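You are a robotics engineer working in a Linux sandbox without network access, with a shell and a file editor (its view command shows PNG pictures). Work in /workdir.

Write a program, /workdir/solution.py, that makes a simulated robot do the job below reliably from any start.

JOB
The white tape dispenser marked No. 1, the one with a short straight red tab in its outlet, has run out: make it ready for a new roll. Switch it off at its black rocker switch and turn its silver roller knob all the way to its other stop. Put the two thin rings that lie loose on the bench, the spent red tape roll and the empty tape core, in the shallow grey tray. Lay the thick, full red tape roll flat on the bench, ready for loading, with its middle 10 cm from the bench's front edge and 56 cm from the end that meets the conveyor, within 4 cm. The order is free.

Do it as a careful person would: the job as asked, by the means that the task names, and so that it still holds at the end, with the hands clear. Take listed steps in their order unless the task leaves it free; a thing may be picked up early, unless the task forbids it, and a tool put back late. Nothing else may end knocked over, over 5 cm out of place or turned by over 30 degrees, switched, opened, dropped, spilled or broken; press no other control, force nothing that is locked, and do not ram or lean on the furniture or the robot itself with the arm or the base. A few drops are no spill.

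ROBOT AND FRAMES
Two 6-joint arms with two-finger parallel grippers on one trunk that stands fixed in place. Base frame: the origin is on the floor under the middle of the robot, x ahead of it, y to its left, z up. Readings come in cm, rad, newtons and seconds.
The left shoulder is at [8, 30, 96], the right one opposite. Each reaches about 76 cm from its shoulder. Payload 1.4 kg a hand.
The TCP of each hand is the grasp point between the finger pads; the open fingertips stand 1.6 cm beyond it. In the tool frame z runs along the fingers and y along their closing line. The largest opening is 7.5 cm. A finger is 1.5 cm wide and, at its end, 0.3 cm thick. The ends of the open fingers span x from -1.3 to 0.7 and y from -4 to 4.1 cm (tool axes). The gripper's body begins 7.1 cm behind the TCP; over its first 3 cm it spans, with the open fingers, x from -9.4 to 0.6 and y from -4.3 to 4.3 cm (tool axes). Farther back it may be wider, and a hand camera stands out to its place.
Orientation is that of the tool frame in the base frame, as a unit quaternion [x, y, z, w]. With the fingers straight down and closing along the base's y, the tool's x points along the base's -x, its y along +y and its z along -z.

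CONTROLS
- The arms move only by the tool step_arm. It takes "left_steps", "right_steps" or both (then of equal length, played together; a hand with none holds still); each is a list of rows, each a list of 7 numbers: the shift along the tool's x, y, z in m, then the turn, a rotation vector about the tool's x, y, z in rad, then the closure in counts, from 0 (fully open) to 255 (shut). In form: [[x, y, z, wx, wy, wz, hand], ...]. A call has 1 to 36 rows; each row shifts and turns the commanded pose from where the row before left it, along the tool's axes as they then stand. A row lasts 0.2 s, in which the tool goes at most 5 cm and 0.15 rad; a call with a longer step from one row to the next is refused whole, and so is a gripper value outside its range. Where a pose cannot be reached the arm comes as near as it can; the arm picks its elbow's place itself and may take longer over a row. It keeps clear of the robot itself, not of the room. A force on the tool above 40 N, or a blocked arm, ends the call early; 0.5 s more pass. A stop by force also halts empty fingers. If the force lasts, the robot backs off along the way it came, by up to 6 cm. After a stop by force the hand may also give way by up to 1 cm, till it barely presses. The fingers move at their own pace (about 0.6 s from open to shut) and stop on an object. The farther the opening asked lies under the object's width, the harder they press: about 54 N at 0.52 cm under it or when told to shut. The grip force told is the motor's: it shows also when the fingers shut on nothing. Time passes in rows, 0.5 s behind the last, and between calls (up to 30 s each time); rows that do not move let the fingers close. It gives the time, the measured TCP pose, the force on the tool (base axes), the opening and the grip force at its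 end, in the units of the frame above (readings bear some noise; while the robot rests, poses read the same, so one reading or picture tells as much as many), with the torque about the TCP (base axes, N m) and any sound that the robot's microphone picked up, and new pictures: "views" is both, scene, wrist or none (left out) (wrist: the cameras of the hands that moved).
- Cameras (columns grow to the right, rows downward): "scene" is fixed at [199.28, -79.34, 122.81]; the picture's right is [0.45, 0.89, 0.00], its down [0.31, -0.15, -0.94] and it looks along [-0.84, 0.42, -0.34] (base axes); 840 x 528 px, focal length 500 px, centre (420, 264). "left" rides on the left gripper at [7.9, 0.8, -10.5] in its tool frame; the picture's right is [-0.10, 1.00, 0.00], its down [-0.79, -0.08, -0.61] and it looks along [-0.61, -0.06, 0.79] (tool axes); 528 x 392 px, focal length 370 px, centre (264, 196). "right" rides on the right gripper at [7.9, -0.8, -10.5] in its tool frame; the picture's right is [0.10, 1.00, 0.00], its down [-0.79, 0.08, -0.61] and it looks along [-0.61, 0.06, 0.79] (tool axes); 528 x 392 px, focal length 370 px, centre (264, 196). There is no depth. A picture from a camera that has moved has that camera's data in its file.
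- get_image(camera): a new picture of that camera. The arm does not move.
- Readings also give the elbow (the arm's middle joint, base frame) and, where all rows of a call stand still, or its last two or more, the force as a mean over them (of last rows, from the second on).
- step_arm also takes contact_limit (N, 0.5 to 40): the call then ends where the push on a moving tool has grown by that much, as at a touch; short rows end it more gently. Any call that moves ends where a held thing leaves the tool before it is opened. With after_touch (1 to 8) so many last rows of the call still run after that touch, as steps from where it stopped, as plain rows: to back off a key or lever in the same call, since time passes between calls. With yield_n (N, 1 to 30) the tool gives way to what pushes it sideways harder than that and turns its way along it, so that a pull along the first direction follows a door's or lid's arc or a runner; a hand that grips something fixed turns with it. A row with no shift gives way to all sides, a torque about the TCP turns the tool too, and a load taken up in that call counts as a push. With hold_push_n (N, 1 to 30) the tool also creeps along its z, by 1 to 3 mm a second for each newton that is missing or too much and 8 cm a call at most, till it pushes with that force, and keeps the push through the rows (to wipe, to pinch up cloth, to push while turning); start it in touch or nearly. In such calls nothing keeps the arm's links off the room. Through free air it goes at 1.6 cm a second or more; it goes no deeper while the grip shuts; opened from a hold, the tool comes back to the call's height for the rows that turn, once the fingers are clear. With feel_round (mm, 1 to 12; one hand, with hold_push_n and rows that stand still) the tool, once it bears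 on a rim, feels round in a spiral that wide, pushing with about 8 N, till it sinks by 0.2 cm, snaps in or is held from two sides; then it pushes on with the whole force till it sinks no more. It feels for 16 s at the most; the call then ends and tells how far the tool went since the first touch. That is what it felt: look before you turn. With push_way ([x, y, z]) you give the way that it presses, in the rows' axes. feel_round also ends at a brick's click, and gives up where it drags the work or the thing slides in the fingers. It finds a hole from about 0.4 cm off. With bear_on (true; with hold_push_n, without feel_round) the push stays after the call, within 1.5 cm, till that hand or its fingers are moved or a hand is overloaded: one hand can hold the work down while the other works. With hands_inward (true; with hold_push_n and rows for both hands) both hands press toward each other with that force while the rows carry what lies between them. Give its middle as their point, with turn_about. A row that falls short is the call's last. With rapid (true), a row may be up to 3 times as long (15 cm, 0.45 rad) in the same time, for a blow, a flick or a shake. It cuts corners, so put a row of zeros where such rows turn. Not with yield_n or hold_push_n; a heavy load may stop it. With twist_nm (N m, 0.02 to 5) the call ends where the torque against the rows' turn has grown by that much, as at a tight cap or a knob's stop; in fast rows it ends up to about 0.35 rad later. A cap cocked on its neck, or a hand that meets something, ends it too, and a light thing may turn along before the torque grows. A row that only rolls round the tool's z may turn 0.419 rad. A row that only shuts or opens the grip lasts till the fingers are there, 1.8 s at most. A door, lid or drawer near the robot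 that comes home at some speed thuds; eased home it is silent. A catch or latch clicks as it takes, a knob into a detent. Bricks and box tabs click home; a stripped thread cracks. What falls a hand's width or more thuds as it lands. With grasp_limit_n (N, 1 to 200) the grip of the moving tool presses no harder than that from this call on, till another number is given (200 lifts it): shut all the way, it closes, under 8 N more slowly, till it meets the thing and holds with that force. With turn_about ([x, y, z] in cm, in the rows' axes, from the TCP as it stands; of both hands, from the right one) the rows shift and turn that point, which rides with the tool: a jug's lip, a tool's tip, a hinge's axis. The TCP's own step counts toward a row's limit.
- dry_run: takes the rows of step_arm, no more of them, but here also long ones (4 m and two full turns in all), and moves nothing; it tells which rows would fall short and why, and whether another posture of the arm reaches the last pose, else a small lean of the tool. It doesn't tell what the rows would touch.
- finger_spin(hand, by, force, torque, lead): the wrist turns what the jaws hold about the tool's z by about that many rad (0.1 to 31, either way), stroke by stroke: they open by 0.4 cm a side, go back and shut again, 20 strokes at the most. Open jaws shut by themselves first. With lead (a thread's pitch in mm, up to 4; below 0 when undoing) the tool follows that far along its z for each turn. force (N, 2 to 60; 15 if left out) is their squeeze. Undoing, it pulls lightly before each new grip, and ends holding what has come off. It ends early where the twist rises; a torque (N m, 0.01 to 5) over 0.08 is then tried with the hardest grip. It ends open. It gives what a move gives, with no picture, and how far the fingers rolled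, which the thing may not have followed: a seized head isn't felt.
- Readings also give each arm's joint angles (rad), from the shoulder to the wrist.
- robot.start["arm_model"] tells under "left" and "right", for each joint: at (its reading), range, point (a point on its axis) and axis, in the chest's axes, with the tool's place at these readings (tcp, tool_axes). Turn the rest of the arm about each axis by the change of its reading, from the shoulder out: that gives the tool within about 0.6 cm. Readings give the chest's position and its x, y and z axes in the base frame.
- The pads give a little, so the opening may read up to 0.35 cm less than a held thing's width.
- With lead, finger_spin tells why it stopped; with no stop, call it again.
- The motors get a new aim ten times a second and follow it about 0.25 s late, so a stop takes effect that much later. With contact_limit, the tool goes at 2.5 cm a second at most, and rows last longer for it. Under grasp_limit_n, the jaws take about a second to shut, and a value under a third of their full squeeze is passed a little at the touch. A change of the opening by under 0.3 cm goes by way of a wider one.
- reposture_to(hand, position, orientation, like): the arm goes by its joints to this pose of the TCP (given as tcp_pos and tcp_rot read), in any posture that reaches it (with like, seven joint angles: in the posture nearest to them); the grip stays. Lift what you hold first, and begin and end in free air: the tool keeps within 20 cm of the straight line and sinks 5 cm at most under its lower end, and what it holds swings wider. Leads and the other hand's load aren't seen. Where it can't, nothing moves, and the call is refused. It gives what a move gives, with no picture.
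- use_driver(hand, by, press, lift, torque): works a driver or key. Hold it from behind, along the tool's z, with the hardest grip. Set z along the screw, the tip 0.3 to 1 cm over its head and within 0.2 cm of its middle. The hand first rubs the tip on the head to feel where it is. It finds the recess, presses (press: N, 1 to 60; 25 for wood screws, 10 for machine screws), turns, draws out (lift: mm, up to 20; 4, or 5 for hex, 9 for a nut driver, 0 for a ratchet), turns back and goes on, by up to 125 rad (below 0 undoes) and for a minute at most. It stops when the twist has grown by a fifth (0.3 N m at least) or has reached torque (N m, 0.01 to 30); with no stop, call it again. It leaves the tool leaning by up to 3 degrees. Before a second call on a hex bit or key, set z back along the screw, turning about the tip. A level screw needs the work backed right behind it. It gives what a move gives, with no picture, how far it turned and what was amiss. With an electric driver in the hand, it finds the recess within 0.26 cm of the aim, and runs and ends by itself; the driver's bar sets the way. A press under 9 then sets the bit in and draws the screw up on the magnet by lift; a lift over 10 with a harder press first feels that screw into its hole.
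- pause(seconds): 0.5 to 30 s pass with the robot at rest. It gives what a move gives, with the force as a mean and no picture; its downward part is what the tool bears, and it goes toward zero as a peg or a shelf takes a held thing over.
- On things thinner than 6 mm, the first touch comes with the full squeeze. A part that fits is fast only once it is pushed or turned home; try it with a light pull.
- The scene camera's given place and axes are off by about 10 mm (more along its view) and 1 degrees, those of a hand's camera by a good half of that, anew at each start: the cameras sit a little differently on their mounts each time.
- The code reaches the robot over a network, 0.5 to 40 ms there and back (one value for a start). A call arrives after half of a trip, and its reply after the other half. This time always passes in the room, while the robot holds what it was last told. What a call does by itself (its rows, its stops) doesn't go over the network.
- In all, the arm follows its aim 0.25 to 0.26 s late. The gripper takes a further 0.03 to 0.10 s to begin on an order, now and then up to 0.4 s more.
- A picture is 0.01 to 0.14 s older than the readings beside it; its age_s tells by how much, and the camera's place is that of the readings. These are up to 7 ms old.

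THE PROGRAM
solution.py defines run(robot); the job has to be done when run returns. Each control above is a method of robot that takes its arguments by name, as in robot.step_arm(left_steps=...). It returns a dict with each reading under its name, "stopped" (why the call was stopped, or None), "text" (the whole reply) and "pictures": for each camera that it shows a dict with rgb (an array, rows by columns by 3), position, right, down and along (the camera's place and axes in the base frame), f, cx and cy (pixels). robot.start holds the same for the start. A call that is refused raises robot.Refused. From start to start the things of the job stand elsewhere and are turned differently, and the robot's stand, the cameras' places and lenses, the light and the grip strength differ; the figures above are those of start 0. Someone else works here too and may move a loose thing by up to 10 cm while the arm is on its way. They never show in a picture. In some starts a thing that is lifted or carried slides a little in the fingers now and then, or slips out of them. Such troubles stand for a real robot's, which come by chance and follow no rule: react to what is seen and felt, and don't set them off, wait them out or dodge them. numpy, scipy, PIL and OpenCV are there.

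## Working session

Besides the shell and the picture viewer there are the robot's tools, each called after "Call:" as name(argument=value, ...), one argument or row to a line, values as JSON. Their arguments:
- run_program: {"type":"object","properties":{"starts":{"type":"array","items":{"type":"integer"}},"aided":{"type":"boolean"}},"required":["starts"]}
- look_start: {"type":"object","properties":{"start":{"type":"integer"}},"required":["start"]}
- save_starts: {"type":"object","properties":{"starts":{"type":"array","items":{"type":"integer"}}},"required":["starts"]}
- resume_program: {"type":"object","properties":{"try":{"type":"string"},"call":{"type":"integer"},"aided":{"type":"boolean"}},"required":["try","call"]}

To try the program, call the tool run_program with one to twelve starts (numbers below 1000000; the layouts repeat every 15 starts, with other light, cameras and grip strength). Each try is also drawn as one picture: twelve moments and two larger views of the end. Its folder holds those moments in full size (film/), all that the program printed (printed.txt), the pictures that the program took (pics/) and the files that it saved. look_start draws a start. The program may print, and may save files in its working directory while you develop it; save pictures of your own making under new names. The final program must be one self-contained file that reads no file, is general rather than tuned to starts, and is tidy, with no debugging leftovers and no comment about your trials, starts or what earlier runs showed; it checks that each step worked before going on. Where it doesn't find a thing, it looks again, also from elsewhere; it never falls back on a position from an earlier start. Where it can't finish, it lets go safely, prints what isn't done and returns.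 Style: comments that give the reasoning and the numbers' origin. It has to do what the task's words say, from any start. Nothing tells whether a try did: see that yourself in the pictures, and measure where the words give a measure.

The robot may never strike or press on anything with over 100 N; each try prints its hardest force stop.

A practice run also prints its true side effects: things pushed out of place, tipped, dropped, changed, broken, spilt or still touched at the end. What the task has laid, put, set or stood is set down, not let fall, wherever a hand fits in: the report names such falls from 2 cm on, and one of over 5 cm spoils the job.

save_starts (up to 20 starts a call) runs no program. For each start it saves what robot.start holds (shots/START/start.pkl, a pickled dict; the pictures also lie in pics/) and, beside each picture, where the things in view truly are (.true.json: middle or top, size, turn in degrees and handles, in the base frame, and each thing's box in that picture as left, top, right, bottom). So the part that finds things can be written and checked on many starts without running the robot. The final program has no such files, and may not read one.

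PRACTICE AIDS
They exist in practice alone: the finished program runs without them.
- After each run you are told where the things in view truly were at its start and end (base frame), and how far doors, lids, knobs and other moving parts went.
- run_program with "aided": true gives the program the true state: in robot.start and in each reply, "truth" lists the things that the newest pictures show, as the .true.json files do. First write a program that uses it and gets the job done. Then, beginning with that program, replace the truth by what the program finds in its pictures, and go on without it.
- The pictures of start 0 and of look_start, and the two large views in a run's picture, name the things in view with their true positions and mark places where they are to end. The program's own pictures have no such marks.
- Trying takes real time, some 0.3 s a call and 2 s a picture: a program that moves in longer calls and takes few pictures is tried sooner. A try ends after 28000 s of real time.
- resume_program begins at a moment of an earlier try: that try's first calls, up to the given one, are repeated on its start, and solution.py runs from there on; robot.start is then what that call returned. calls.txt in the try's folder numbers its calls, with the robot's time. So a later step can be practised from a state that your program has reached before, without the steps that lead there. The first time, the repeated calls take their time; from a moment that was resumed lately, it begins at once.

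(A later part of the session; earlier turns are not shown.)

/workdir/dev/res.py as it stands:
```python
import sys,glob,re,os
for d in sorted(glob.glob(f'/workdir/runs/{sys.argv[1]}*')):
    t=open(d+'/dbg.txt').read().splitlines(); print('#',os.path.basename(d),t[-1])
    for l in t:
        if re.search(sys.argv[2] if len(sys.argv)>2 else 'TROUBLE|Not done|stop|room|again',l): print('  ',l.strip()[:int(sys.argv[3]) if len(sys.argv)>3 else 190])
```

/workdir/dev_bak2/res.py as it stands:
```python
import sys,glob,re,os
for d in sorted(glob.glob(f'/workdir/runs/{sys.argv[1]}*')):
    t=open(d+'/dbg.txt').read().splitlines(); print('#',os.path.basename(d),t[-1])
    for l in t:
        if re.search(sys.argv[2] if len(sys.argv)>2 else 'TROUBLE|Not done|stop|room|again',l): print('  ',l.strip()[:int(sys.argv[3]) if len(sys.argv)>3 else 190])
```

Call:
run_program(
  starts=[40,49,53,57,36],
)

```text
start 40: the program ran to its end; ended at 377 s after 220 calls; force stops 0; side effects: none; picture: runs/018_start40/film.png
truly, at the start (base frame, cm): first dispenser power switch middle [56.2, -31.1, 93.9], turned to 7.0 degrees (shut -7.0, open 7.0); first dispenser roller knob middle [55.8, -25.3, 94.6], turned to 70.0 degrees (shut -70.0, open 70.0); spent tape roll middle [59.2, -10.7, 79.0], turned 179.0 degrees; waste tray middle [70.0, 9.0, 80.5], turned -90.0 degrees; empty tape core middle [70.4, -8.1, 79.0], turned -78.0 degrees; tape roll middle [63.2, 32.7, 79.0], turned -180.0 degrees; bench dispenser corner top [108.0, -12.0, 78.0], turned -90.0 degrees; tape tab middle [51.1, -25.9, 85.9], its own corners [[48.0, -25.3, 85.6], [48.3, -27.3, 85.6], [54.2, -26.5, 86.0], [53.9, -24.5, 86.0]], 100% lying open; short tape strip middle [52.5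, -39.9, 78.8], its own corners [[60.5, -37.9, 74.6], [60.7, -39.9, 74.6], [56.0, -40.5, 86.0], [55.8, -38.5, 86.0]], 56% lying open; second dispenser roller knob middle [57.6, -39.3, 94.6], turned to 70.0 degrees (shut -70.0, open 70.0); first tape dispenser middle [63.3, -25.9, 85.7], turned -82.0 degrees; tape scrap middle [55.5, -49.9, 78.0], its own corners [[53.3, -48.5, 78.1], [52.9, -50.2, 78.1], [57.7, -51.3, 78.0], [58.1, -49.5, 78.0]], 100% lying open; second tape dispenser middle [65.1, -39.9, 85.7], turned -82.0 degrees; first dispenser mode switch middle [69.8, -29.3, 93.9], turned to -7.0 degrees (shut -7.0, open 7.0); first dispenser reel hub middle [71.5, -23.8, 91.0], turned to 0.0 degrees (shut 0.0, open 360.0); second dispenser reel hub middle [73.3, -37.8, 91.0], turned to 0.1 degrees (shut 0.0, open 360.0)
truly, at the end (base frame, cm): first dispenser power switch middle [56.2, -31.1, 93.9], turned to -7.0 degrees (shut -7.0, open 7.0); first dispenser roller knob middle [55.8, -25.3, 94.6], turned to -70.0 degrees (shut -70.0, open 70.0); spent tape roll middle [69.1, 13.8, 79.4], turned -172.0 degrees; waste tray middle [70.7, 9.6, 80.5], turned -90.0 degrees; empty tape core middle [62.9, 5.7, 79.4], turned -104.0 degrees; tape roll middle [63.6, -7.9, 79.0], turned 116.0 degrees; bench dispenser corner top [108.0, -12.0, 78.0], turned -90.0 degrees; tape tab middle [51.1, -25.9, 85.9], its own corners [[48.0, -25.3, 85.6], [48.3, -27.3, 85.6], [54.2, -26.5, 86.0], [53.9, -24.5, 86.0]], 100% lying open; second dispenser roller knob middle [57.6, -39.3, 94.6], turned to 70.0 degrees (shut -70.0, open 70.0); first dispenser feed key middle [58.7, -30.7, 93.6], slid to -0.0 (shut 0.0, open 0.2); first dispenser tab length key middle [60.6, -30.5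, 93.6], slid to -0.0 (shut 0.0, open 0.2); second dispenser power switch middle [58.0, -45.1, 93.9], turned to 7.0 degrees (shut -7.0, open 7.0); short tape strip middle [52.5, -39.9, 78.8], its own corners [[60.5, -37.9, 74.6], [60.7, -39.9, 74.6], [56.0, -40.5, 86.0], [55.8, -38.5, 86.0]], 56% lying open; first dispenser short length key middle [62.5, -30.2, 93.6], slid to -0.0 (shut 0.0, open 0.2); second dispenser feed key middle [60.5, -44.7, 93.6], slid to -0.0 (shut 0.0, open 0.2); first dispenser long length key middle [64.4, -30.0, 93.6], slid to -0.0 (shut 0.0, open 0.2)
truly, parts that move: first dispenser power switch turns from -7 (shut) to 7 (open) degrees: 7 at the start, -7 to 7 on the way, -7 at the end; first dispenser roller knob turns from -70 (shut) to 70 (open) degrees: 70 at the start, -70 to 70 on the way, -70 at the end; second dispenser roller knob turns from -70 (shut) to 70 (open) degrees: 70 at the start, 70 to 70 on the way, 70 at the end; first dispenser mode switch turns from -7 (shut) to 7 (open) degrees: -7 at the start, -7 to -7 on the way, -7 at the end; first dispenser reel hub turns from 0 (shut) to 360 (open) degrees: 0 at the start, 0 to 0 on the way, 0 at the end; second dispenser reel hub turns from 0 (shut) to 360 (open) degrees: 0.1 at the start, 0.1 to 0.1 on the way, 0.1 at the end; second dispenser mode switch turns from -7 (shut) to 7 (open) degrees: -7 at the start, -7 to -7 on the way, -7 at the end; first dispenser feed key slides from 0 (shut) to 2 (open) mm: -0 at the start, -0 to -0 on the way, -0 at the end
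calls 221 time 377.5 real 387 cpu 72

start 49: the program ran to its end; ended at 332 s after 199 calls; force stops 0; side effects: none; picture: runs/018_start49/film.png
truly, at the start (base frame, cm): first dispenser roller knob middle [50.8, -25.3, 94.6], turned to 70.0 degrees (shut -70.0, open 70.0); spent tape roll middle [54.5, -9.0, 79.0], turned -90.0 degrees; waste tray middle [65.0, 9.0, 80.5], turned -90.0 degrees; empty tape core middle [65.0, -9.0, 79.0], turned -90.0 degrees; tape roll middle [59.6, 27.6, 79.0], turned 177.0 degrees; bench dispenser corner top [103.0, -12.0, 78.0], turned -90.0 degrees; tape tab middle [46.1, -25.9, 85.9], its own corners [[43.0, -25.3, 85.6], [43.3, -27.3, 85.6], [49.2, -26.5, 86.0], [48.9, -24.5, 86.0]], 100% lying open; second dispenser roller knob middle [52.6, -39.3, 94.6], turned to 70.0 degrees (shut -70.0, open 70.0); first tape dispenser middle [58.3, -25.9, 85.7], turned -82.0 degrees; tape scrap middle [50.5, -49.9, 78.0], its own corners [[48.3, -48.5, 78.1], [47.9, -50.2, 78.1], [52.7, -51.3, 78.0], [53.1, -49.5, 78.0]], 100% lying open; second tape dispenser middle [60.1, -39.9, 85.7], turned -82.0 degrees; first dispenser mode switch middle [64.8, -29.3, 93.9], turned to -7.0 degrees (shut -7.0, open 7.0); cable clip box middle [76.5, 30.4, 86.4], turned -89.0 degrees; first dispenser reel hub middle [66.5, -23.8, 91.0], turned to 0.0 degrees (shut 0.0, open 360.0); cloudy plastic tub middle [76.5, 30.5, 83.5], turned -90.0 degrees; cable clip box middle [76.5, 30.4, 80.0], turned -89.0 degrees
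truly, at the end (base frame, cm): first dispenser power switch middle [51.2, -31.1, 93.9], turned to -7.0 degrees (shut -7.0, open 7.0); first dispenser roller knob middle [50.8, -25.3, 94.6], turned to -70.0 degrees (shut -70.0, open 70.0); spent tape roll middle [64.2, 13.3, 79.4], turned -81.0 degrees; waste tray middle [65.4, 8.6, 80.5], turned -89.0 degrees; empty tape core middle [69.4, 5.8, 79.4], turned -46.0 degrees; tape roll middle [58.6, -8.2, 79.0], turned 125.0 degrees; bench dispenser corner top [103.0, -12.0, 78.0], turned -90.0 degrees; tape tab middle [46.1, -25.9, 85.9], its own corners [[43.0, -25.3, 85.6], [43.3, -27.3, 85.6], [49.2, -26.5, 86.0], [48.9, -24.5, 86.0]], 100% lying open; first dispenser feed key middle [53.7, -30.7, 93.6], slid to -0.0 (shut 0.0, open 0.2); second dispenser roller knob middle [52.6, -39.3, 94.6], turned to 70.0 degrees (shut -70.0, open 70.0); first dispenser tab length key middle [55.6, -30.5, 93.6], slid to -0.0 (shut 0.0, open 0.2); first dispenser short length key middle [57.5, -30.2, 93.6], slid to -0.0 (shut 0.0, open 0.2); short tape strip middle [47.5, -39.9, 78.8], its own corners [[55.5, -37.9, 74.6], [55.7, -39.9, 74.6], [51.0, -40.5, 86.0], [50.8, -38.5, 86.0]], 56% lying open; first dispenser long length key middle [59.4, -30.0, 93.6], slid to -0.0 (shut 0.0, open 0.2); first tape dispenser middle [58.3, -25.9, 85.7], turned -82.0 degrees; first dispenser mode switch middle [64.8, -29.2, 93.9], turned to -7.0 degrees (shut -7.0, open 7.0)
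truly, parts that move: first dispenser roller knob turns from -70 (shut) to 70 (open) degrees: 70 at the start, -70 to 70 on the way, -70 at the end; second dispenser roller knob turns from -70 (shut) to 70 (open) degrees: 70 at the start, 70 to 70 on the way, 70 at the end; first dispenser mode switch turns from -7 (shut) to 7 (open) degrees: -7 at the start, -7 to -7 on the way, -7 at the end; first dispenser reel hub turns from 0 (shut) to 360 (open) degrees: 0 at the start, 0 to 0 on the way, 0 at the end; first dispenser power switch turns from -7 (shut) to 7 (open) degrees: 7 at the start, -7 to 7 on the way, -7 at the end; first dispenser feed key slides from 0 (shut) to 2 (open) mm: -0 at the start, -0 to -0 on the way, -0 at the end; first dispenser tab length key slides from 0 (shut) to 2 (open) mm: -0 at the start, -0 to -0 on the way, -0 at the end; second dispenser power switch turns from -7 (shut) to 7 (open) degrees: 7 at the start, 7 to 7 on the way, 7 at the end
calls 200 time 332.5 real 368 cpu 75

start 53: the program ran to its end; ended at 331 s after 202 calls; force stops 0; side effects: none; picture: runs/018_start53/film.png
truly, at the start (base frame, cm): first dispenser roller knob middle [55.8, -15.3, 94.6], turned to 70.0 degrees (shut -70.0, open 70.0); spent tape roll middle [58.7, 1.7, 79.0], turned -77.0 degrees; waste tray middle [72.9, 18.6, 80.5], turned 92.0 degrees; empty tape core middle [70.0, 1.0, 79.0], turned -90.0 degrees; tape roll middle [63.0, 37.0, 79.0], turned -90.0 degrees; bench dispenser corner top [108.0, -2.0, 78.0], turned -90.0 degrees; short tape strip middle [52.5, -29.9, 78.8], its own corners [[60.5, -27.9, 74.6], [60.7, -29.9, 74.6], [56.0, -30.5, 86.0], [55.8, -28.5, 86.0]], 56% lying open; second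 dispenser roller knob middle [57.6, -29.3, 94.6], turned to 70.0 degrees (shut -70.0, open 70.0); tape scrap middle [55.5, -39.9, 78.0], its own corners [[53.3, -38.5, 78.1], [52.9, -40.2, 78.1], [57.7, -41.3, 78.0], [58.1, -39.5, 78.0]], 100% lying open; tape scrap middle [55.1, -44.6, 78.0], its own corners [[53.4, -44.1, 78.0], [53.9, -46.0, 78.0], [56.9, -45.1, 78.0], [56.3, -43.2, 78.0]], 100% lying open; tape scrap middle [55.2, -47.1, 77.8], its own corners [[53.8, -46.7, 77.0], [53.8, -48.7, 77.3], [57.4, -47.4, 78.0], [56.7, -45.5, 78.0]], 100% lying open; second tape dispenser middle [65.1, -29.9, 85.7], turned -82.0 degrees; first tape dispenser middle [63.3, -15.9, 85.7], turned -82.0 degrees; second dispenser mode switch middle [71.6, -33.3, 93.9], turned to -7.0 degrees (shut -7.0, open 7.0); first dispenser mode switch middle [69.8, -19.3, 93.9], turned to -7.0 degrees (shut -7.0, open 7.0); second dispenser reel hub middle [73.3, -27.8, 91.0], turned to 0.1 degrees (shut 0.0, open 360.0)
truly, at the end (base frame, cm): first dispenser power switch middle [56.2, -21.1, 93.9], turned to 7.0 degrees (shut -7.0, open 7.0); first dispenser roller knob middle [55.8, -15.3, 94.6], turned to 70.0 degrees (shut -70.0, open 70.0); spent tape roll middle [65.4, 14.1, 79.4], turned -109.0 degrees; waste tray middle [73.0, 18.3, 80.5], turned 91.0 degrees; empty tape core middle [70.2, 21.9, 79.4], turned -67.0 degrees; tape roll middle [63.3, 1.5, 79.0], turned -76.0 degrees; bench dispenser corner top [108.0, -2.0, 78.0], turned -90.0 degrees; second dispenser roller knob middle [57.6, -29.3, 94.6], turned to 70.0 degrees (shut -70.0, open 70.0); second dispenser power switch middle [58.0, -35.1, 93.9], turned to 7.0 degrees (shut -7.0, open 7.0); tape tab middle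 [51.1, -15.9, 85.9], its own corners [[48.0, -15.3, 85.6], [48.3, -17.3, 85.6], [54.2, -16.5, 86.0], [53.9, -14.5, 86.0]], 100% lying open; first dispenser feed key middle [58.7, -20.7, 93.6], slid to -0.0 (shut 0.0, open 0.2); second dispenser feed key middle [60.5, -34.7, 93.6], slid to -0.0 (shut 0.0, open 0.2); short tape strip middle [52.5, -29.9, 78.8], its own corners [[60.5, -27.9, 74.6], [60.7, -29.9, 74.6], [56.0, -30.5, 86.0], [55.8, -28.5, 86.0]], 56% lying open; first dispenser tab length key middle [60.6, -20.5, 93.6], slid to -0.0 (shut 0.0, open 0.2); second dispenser tab length key middle [62.4, -34.5, 93.6], slid to -0.0 (shut 0.0, open 0.2); first dispenser short length key middle [62.5, -20.2, 93.6], slid to -0.0 (shut 0.0, open 0.2)
truly, parts that move: first dispenser roller knob turns from -70 (shut) to 70 (open) degrees: 70 at the start, 70 to 70 on the way, 70 at the end; second dispenser roller knob turns from -70 (shut) to 70 (open) degrees: 70 at the start, 70 to 70 on the way, 70 at the end; second dispenser mode switch turns from -7 (shut) to 7 (open) degrees: -7 at the start, -7 to -7 on the way, -7 at the end; first dispenser mode switch turns from -7 (shut) to 7 (open) degrees: -7 at the start, -7 to -7 on the way, -7 at the end; second dispenser reel hub turns from 0 (shut) to 360 (open) degrees: 0.1 at the start, 0.1 to 0.1 on the way, 0.1 at the end; first dispenser power switch turns from -7 (shut) to 7 (open) degrees: 7 at the start, 7 to 7 on the way, 7 at the end; second dispenser power switch turns from -7 (shut) to 7 (open) degrees: 7 at the start, 7 to 7 on the way, 7 at the end; first dispenser feed key slides from 0 (shut) to 2 (open) mm: -0 at the start, -0 to -0 on the way, -0 at the end
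Not done: switching the dispenser off (the dispenser is not where it was).
Not done: turning the roller knob (the dispenser is not where it was).
calls 203 time 331.2 real 360 cpu 74

start 57: the program ran to its end; ended at 436 s after 241 calls; force stops 0; side effects: none; picture: runs/018_start57/film.png
truly, at the start (base frame, cm): first dispenser roller knob middle [50.8, -20.3, 94.6], turned to 70.0 degrees (shut -70.0, open 70.0); spent tape roll middle [54.5, -4.0, 79.0], turned -90.0 degrees; waste tray middle [65.0, 14.0, 80.5], turned -90.0 degrees; empty tape core middle [64.8, -1.8, 79.0], turned 4.0 degrees; tape roll middle [58.8, 34.2, 79.0], turned 94.0 degrees; bench dispenser corner top [103.0, -7.0, 78.0], turned -90.0 degrees; short tape strip middle [47.5, -34.9, 78.8], its own corners [[55.5, -32.9, 74.6], [55.7, -34.9, 74.6], [51.0, -35.5, 86.0], [50.8, -33.5, 86.0]], 56% lying open; second dispenser roller knob middle [52.6, -34.3, 94.6], turned to 70.0 degrees (shut -70.0, open 70.0); tape scrap middle [50.5, -44.9, 78.0], its own corners [[48.3, -43.5, 78.1], [47.9, -45.2, 78.1], [52.7, -46.3, 78.0], [53.1, -44.5, 78.0]], 100% lying open; first tape dispenser middle [58.3, -20.9, 85.7], turned -82.0 degrees; second tape dispenser middle [60.1, -34.9, 85.7], turned -82.0 degrees; first dispenser mode switch middle [64.8, -24.3, 93.9], turned to -7.0 degrees (shut -7.0, open 7.0); cable clip box middle [76.5, 35.4, 86.4], turned -89.0 degrees; second dispenser mode switch middle [66.6, -38.3, 93.9], turned to -7.0 degrees (shut -7.0, open 7.0); cable clip box middle [76.5, 35.6, 83.2], turned -91.0 degrees; first dispenser reel hub middle [66.5, -18.8, 91.0], turned to 0.0 degrees (shut 0.0, open 360.0)
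truly, at the end (base frame, cm): first dispenser power switch middle [51.2, -26.1, 93.9], turned to -7.0 degrees (shut -7.0, open 7.0); first dispenser roller knob middle [50.8, -20.3, 94.6], turned to -70.0 degrees (shut -70.0, open 70.0); spent tape roll middle [60.8, 13.7, 79.4], turned -42.0 degrees; waste tray middle [64.9, 14.1, 80.5], turned -90.0 degrees; empty tape core middle [71.6, 17.1, 79.4], turned -5.0 degrees; tape roll middle [57.2, 34.1, 79.0], turned 93.0 degrees; bench dispenser corner top [103.0, -7.0, 78.0], turned -90.0 degrees; second dispenser roller knob middle [52.6, -34.3, 94.6], turned to 70.0 degrees (shut -70.0, open 70.0); tape tab middle [46.1, -20.9, 85.9], its own corners [[43.0, -20.3, 85.6], [43.3, -22.3, 85.6], [49.2, -21.5, 86.0], [48.9, -19.5, 86.0]], 100% lying open; first dispenser feed key middle [53.7, -25.7, 93.6], slid to -0.0 (shut 0.0, open 0.2); second dispenser power switch middle [53.0, -40.1, 93.9], turned to 7.0 degrees (shut -7.0, open 7.0); first dispenser tab length key middle [55.6, -25.5, 93.6], slid to -0.0 (shut 0.0, open 0.2); second dispenser feed key middle [55.5, -39.7, 93.6], slid to -0.0 (shut 0.0, open 0.2); first dispenser short length key middle [57.5, -25.2, 93.6], slid to -0.0 (shut 0.0, open 0.2); short tape strip middle [47.5, -34.9, 78.8], its own corners [[55.5, -32.9, 74.6], [55.7, -34.9, 74.6], [51.0, -35.5, 86.0], [50.8, -33.5, 86.0]], 56% lying open; second dispenser tab length key middle [57.4, -39.5, 93.6], slid to -0.0 (shut 0.0, open 0.2)
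truly, parts that move: first dispenser roller knob turns from -70 (shut) to 70 (open) degrees: 70 at the start, -70 to 70 on the way, -70 at the end; second dispenser roller knob turns from -70 (shut) to 70 (open) degrees: 70 at the start, 70 to 70 on the way, 70 at the end; first dispenser mode switch turns from -7 (shut) to 7 (open) degrees: -7 at the start, -7 to -7 on the way, -7 at the end; second dispenser mode switch turns from -7 (shut) to 7 (open) degrees: -7 at the start, -7 to -7 on the way, -7 at the end; first dispenser reel hub turns from 0 (shut) to 360 (open) degrees: 0 at the start, 0 to 0 on the way, 0 at the end; first dispenser power switch turns from -7 (shut) to 7 (open) degrees: 7 at the start, -7 to 7 on the way, -7 at the end; first dispenser feed key slides from 0 (shut) to 2 (open) mm: -0 at the start, -0 to -0 on the way, -0 at the end; second dispenser power switch turns from -7 (shut) to 7 (open) degrees: 7 at the start, 7 to 7 on the way, 7 at the end
Not done: laying the full roll ready (a ring is not where it was).
calls 242 time 436.2 real 468 cpu 107

start 36: the program ran to its end; ended at 305 s after 185 calls; force stops 0; side effects: none; picture: runs/018_start36/film.png
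truly, at the start (base frame, cm): first dispenser power switch middle [51.2, -26.1, 93.9], turned to 7.0 degrees (shut -7.0, open 7.0); first dispenser roller knob middle [50.8, -20.3, 94.6], turned to 70.0 degrees (shut -70.0, open 70.0); spent tape roll middle [54.5, -4.0, 79.0], turned -90.0 degrees; waste tray middle [65.0, 14.0, 80.5], turned -90.0 degrees; empty tape core middle [65.0, -4.0, 79.0], turned -90.0 degrees; tape roll middle [54.6, 33.6, 79.0], turned 173.0 degrees; bench dispenser corner top [103.0, -7.0, 78.0], turned -90.0 degrees; tape tab middle [46.1, -20.9, 85.9], its own corners [[43.0, -20.3, 85.6], [43.3, -22.3, 85.6], [49.2, -21.5, 86.0], [48.9, -19.5, 86.0]], 100% lying open; short tape strip middle [47.5, -34.9, 78.8], its own corners [[55.5, -32.9, 74.6], [55.7, -34.9, 74.6], [51.0, -35.5, 86.0], [50.8, -33.5, 86.0]], 56% lying open; second dispenser roller knob middle [52.6, -34.3, 94.6], turned to 70.0 degrees (shut -70.0, open 70.0); second dispenser power switch middle [53.0, -40.1, 93.9], turned to 7.0 degrees (shut -7.0, open 7.0); first tape dispenser middle [58.3, -20.9, 85.7], turned -82.0 degrees; second tape dispenser middle [60.1, -34.9, 85.7], turned -82.0 degrees; first dispenser mode switch middle [64.8, -24.3, 93.9], turned to -7.0 degrees (shut -7.0, open 7.0); cable clip box middle [76.5, 35.4, 86.4], turned -89.0 degrees; second dispenser mode switch middle [66.6, -38.3, 93.9], turned to -7.0 degrees (shut -7.0, open 7.0)
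truly, at the end (base frame, cm): first dispenser power switch middle [51.2, -26.1, 93.9], turned to -7.0 degrees (shut -7.0, open 7.0); first dispenser roller knob middle [50.8, -20.3, 94.6], turned to -70.0 degrees (shut -70.0, open 70.0); spent tape roll middle [62.2, 17.8, 79.4], turned -100.0 degrees; waste tray middle [65.1, 14.0, 80.5], turned -90.0 degrees; empty tape core middle [71.9, 17.7, 79.4], turned -64.0 degrees; tape roll middle [58.1, -2.7, 79.0], turned 147.0 degrees; bench dispenser corner top [103.0, -7.0, 78.0], turned -90.0 degrees; second dispenser roller knob middle [52.6, -34.3, 94.6], turned to 70.0 degrees (shut -70.0, open 70.0); tape tab middle [46.1, -20.9, 85.9], its own corners [[43.0, -20.3, 85.6], [43.3, -22.3, 85.6], [49.2, -21.5, 86.0], [48.9, -19.5, 86.0]], 100% lying open; first dispenser feed key middle [53.7, -25.7, 93.6], slid to -0.0 (shut 0.0, open 0.2); second dispenser power switch middle [53.0, -40.1, 93.9], turned to 7.0 degrees (shut -7.0, open 7.0); first dispenser tab length key middle [55.6, -25.5, 93.6], slid to -0.0 (shut 0.0, open 0.2); second dispenser feed key middle [55.5, -39.7, 93.6], slid to -0.0 (shut 0.0, open 0.2); first dispenser short length key middle [57.5, -25.2, 93.6], slid to -0.0 (shut 0.0, open 0.2); short tape strip middle [47.5, -34.9, 78.8], its own corners [[55.5, -32.9, 74.6], [55.7, -34.9, 74.6], [51.0, -35.5, 86.0], [50.8, -33.5, 86.0]], 56% lying open; second dispenser tab length key middle [57.4, -39.5, 93.6], slid to -0.0 (shut 0.0, open 0.2)
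truly, parts that move: first dispenser power switch turns from -7 (shut) to 7 (open) degrees: 7 at the start, -7 to 7 on the way, -7 at the end; first dispenser roller knob turns from -70 (shut) to 70 (open) degrees: 70 at the start, -70 to 70 on the way, -70 at the end; second dispenser roller knob turns from -70 (shut) to 70 (open) degrees: 70 at the start, 70 to 70 on the way, 70 at the end; second dispenser power switch turns from -7 (shut) to 7 (open) degrees: 7 at the start, 7 to 7 on the way, 7 at the end; first dispenser mode switch turns from -7 (shut) to 7 (open) degrees: -7 at the start, -7 to -7 on the way, -7 at the end; second dispenser mode switch turns from -7 (shut) to 7 (open) degrees: -7 at the start, -7 to -7 on the way, -7 at the end; first dispenser feed key slides from 0 (shut) to 2 (open) mm: -0 at the start, -0 to -0 on the way, -0 at the end; first dispenser tab length key slides from 0 (shut) to 2 (open) mm: -0 at the start, -0 to -0 on the way, -0 at the end
calls 186 time 304.8 real 341 cpu 67
```

```bash
cd /workdir/dev; python res.py 018 'TROUBLE|Not done|stop|again|pressed|goal' 150
```

```text
# 018_start36 calls 186 time 304.8 real 341 cpu 67
   pressed [0.65 0.06 0.63] [2.9 0.2 8. ]
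   goal [58.12 -3.61 79.14] [57.98 -3.79 79.67]
# 018_start40 calls 221 time 377.5 real 387 cpu 72
   pressed [ 0.77 -0.05  0.69] [ 5.5 -0.6  7.9]
   goal [63.25 -8.13 78.22] [63.65 -7.92 78.8 ]
# 018_start49 calls 200 time 332.5 real 368 cpu 75
   pressed [ 0.65 -0.05  0.77] [4.6 0.  8.6]
   TROUBLE a ring is not where it was #155
   goal [58.81 -8.29 77.94] [58.54 -7.55 78.7 ]
# 018_start53 calls 203 time 331.2 real 360 cpu 74
   TROUBLE the dispenser is not where it was #11
   TROUBLE the dispenser is not where it was #24
   TROUBLE the dispenser is not where it was #37
   TROUBLE the dispenser is not where it was #51
   TROUBLE the dispenser is not where it was #65
   TROUBLE the dispenser is not where it was #79
   goal [63.58  1.34 78.83] [61.93  1.63 79.29]
   Not done: switching the dispenser off (the dispenser is not where it was).
   Not done: turning the roller knob (the dispenser is not where it was).
# 018_start57 calls 242 time 436.2 real 468 cpu 107
   pressed [ 0.75 -0.05  0.73] [2.5 0.5 6.8]
   stop: stopped in row 1 (left hand): the held thing left the tool; the commanded pose is now the measured one [56.87 29.42 85.77] [-0.3 -0.3  0.1]
   TROUBLE the left arm was stopped on its way #165
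   TROUBLE a ring is not where it was #178
   TROUBLE a ring is not where it was #191
   TROUBLE a ring is not where it was #204
   TROUBLE a ring is not where it was #217
   TROUBLE a ring is not where it was #230
   Not done: laying the full roll ready (a ring is not where it was).
```

```bash
cd /workdir/dev; ls; echo; grep -nE "disp|tab" ../runs/018_start53/dbg.txt | cut -c1-220 | head -40; echo; cat ../runs/018_start53/printed.txt | head -30
```

```text
a_geom.py
b2_see.py
b_see.py
base.py
c_arm.py
d_plan.py
data.py
dbase.py
e1.py
e2.py
e3.py
e4.py
ed.py
f_job.py
fast.py
final.sh
fr.py
h.py
head.py
hh.py
kin.py
mk.sh
ov.py
pnp0.py
reach.py
res.py
seed.py
spy.py
st3.py
st4.py
study2.py
t1.py
t10.py
t11.py
t12.py
t13.py
t14.py
t15.py
t16.py
t17.py
t2.py
t20.py
t21.py
t22.py
t3.py
t4.py
t5.py
t6.py
t7.py
t8.py
t9.py
view.py
x1.py
x2.py
x3.py

3:   tab [ 57.02 -21.78  93.12   0.09  -0.     0.01] 0.9726027397260274 0.0
5:   disp [ 56.97 -22.29  93.26   0.08   0.01   0.01] 0.41 0.86 tip [0.03 0.03 7.57] 
6:TROUBLE the dispenser is not where it was #11 
8:   tab [ 56.99 -21.78  93.1    0.09  -0.     0.01] 0.9726027397260274 0.0
10:   disp [ 56.75 -22.32  93.45   0.08   0.     0.01] 0.42 0.91 tip [0.15 0.24 6.77] 
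11:TROUBLE the dispenser is not where it was #24 
13:   tab [ 57.09 -21.77  93.09   0.09  -0.     0.01] 0.9726027397260274 0.0
15:   disp [ 56.96 -22.25  93.25   0.08   0.01   0.01] 0.41 0.86 tip [0.26 0.06 7.28] 
16:TROUBLE the dispenser is not where it was #37 
18:   tab [ 57.07 -21.82  93.06   0.09  -0.     0.01] 0.9657534246575342 0.0
20:   disp [ 57.3  -22.48  92.57   0.1   -0.03   0.04] 0.39 0.74 tip [2.21 5.84 4.91] 
21:TROUBLE the dispenser is not where it was #51 
23:   tab [ 57.11 -21.75  93.03   0.09  -0.     0.01] 0.9726027397260274 0.0
25:   disp [ 56.82 -21.87  93.08   0.08   0.02   0.02] 0.42 0.76 tip [2.53 5.35 4.35] 
26:TROUBLE the dispenser is not where it was #65 
28:   tab [ 57.05 -21.79  93.09   0.09  -0.     0.01] 0.9726027397260274 0.0
30:   disp [ 57.58 -22.62  92.4    0.1   -0.02   0.05] 0.38 0.77 tip [2.04 6.12 5.44] 
31:TROUBLE the dispenser is not where it was #79 
79:Not done: switching the dispenser off (the dispenser is not where it was).
80:Not done: turning the roller knob (the dispenser is not where it was).

Not done: switching the dispenser off (the dispenser is not where it was).
Not done: turning the roller knob (the dispenser is not where it was).
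calls 203 time 331.2 real 360 cpu 74
```

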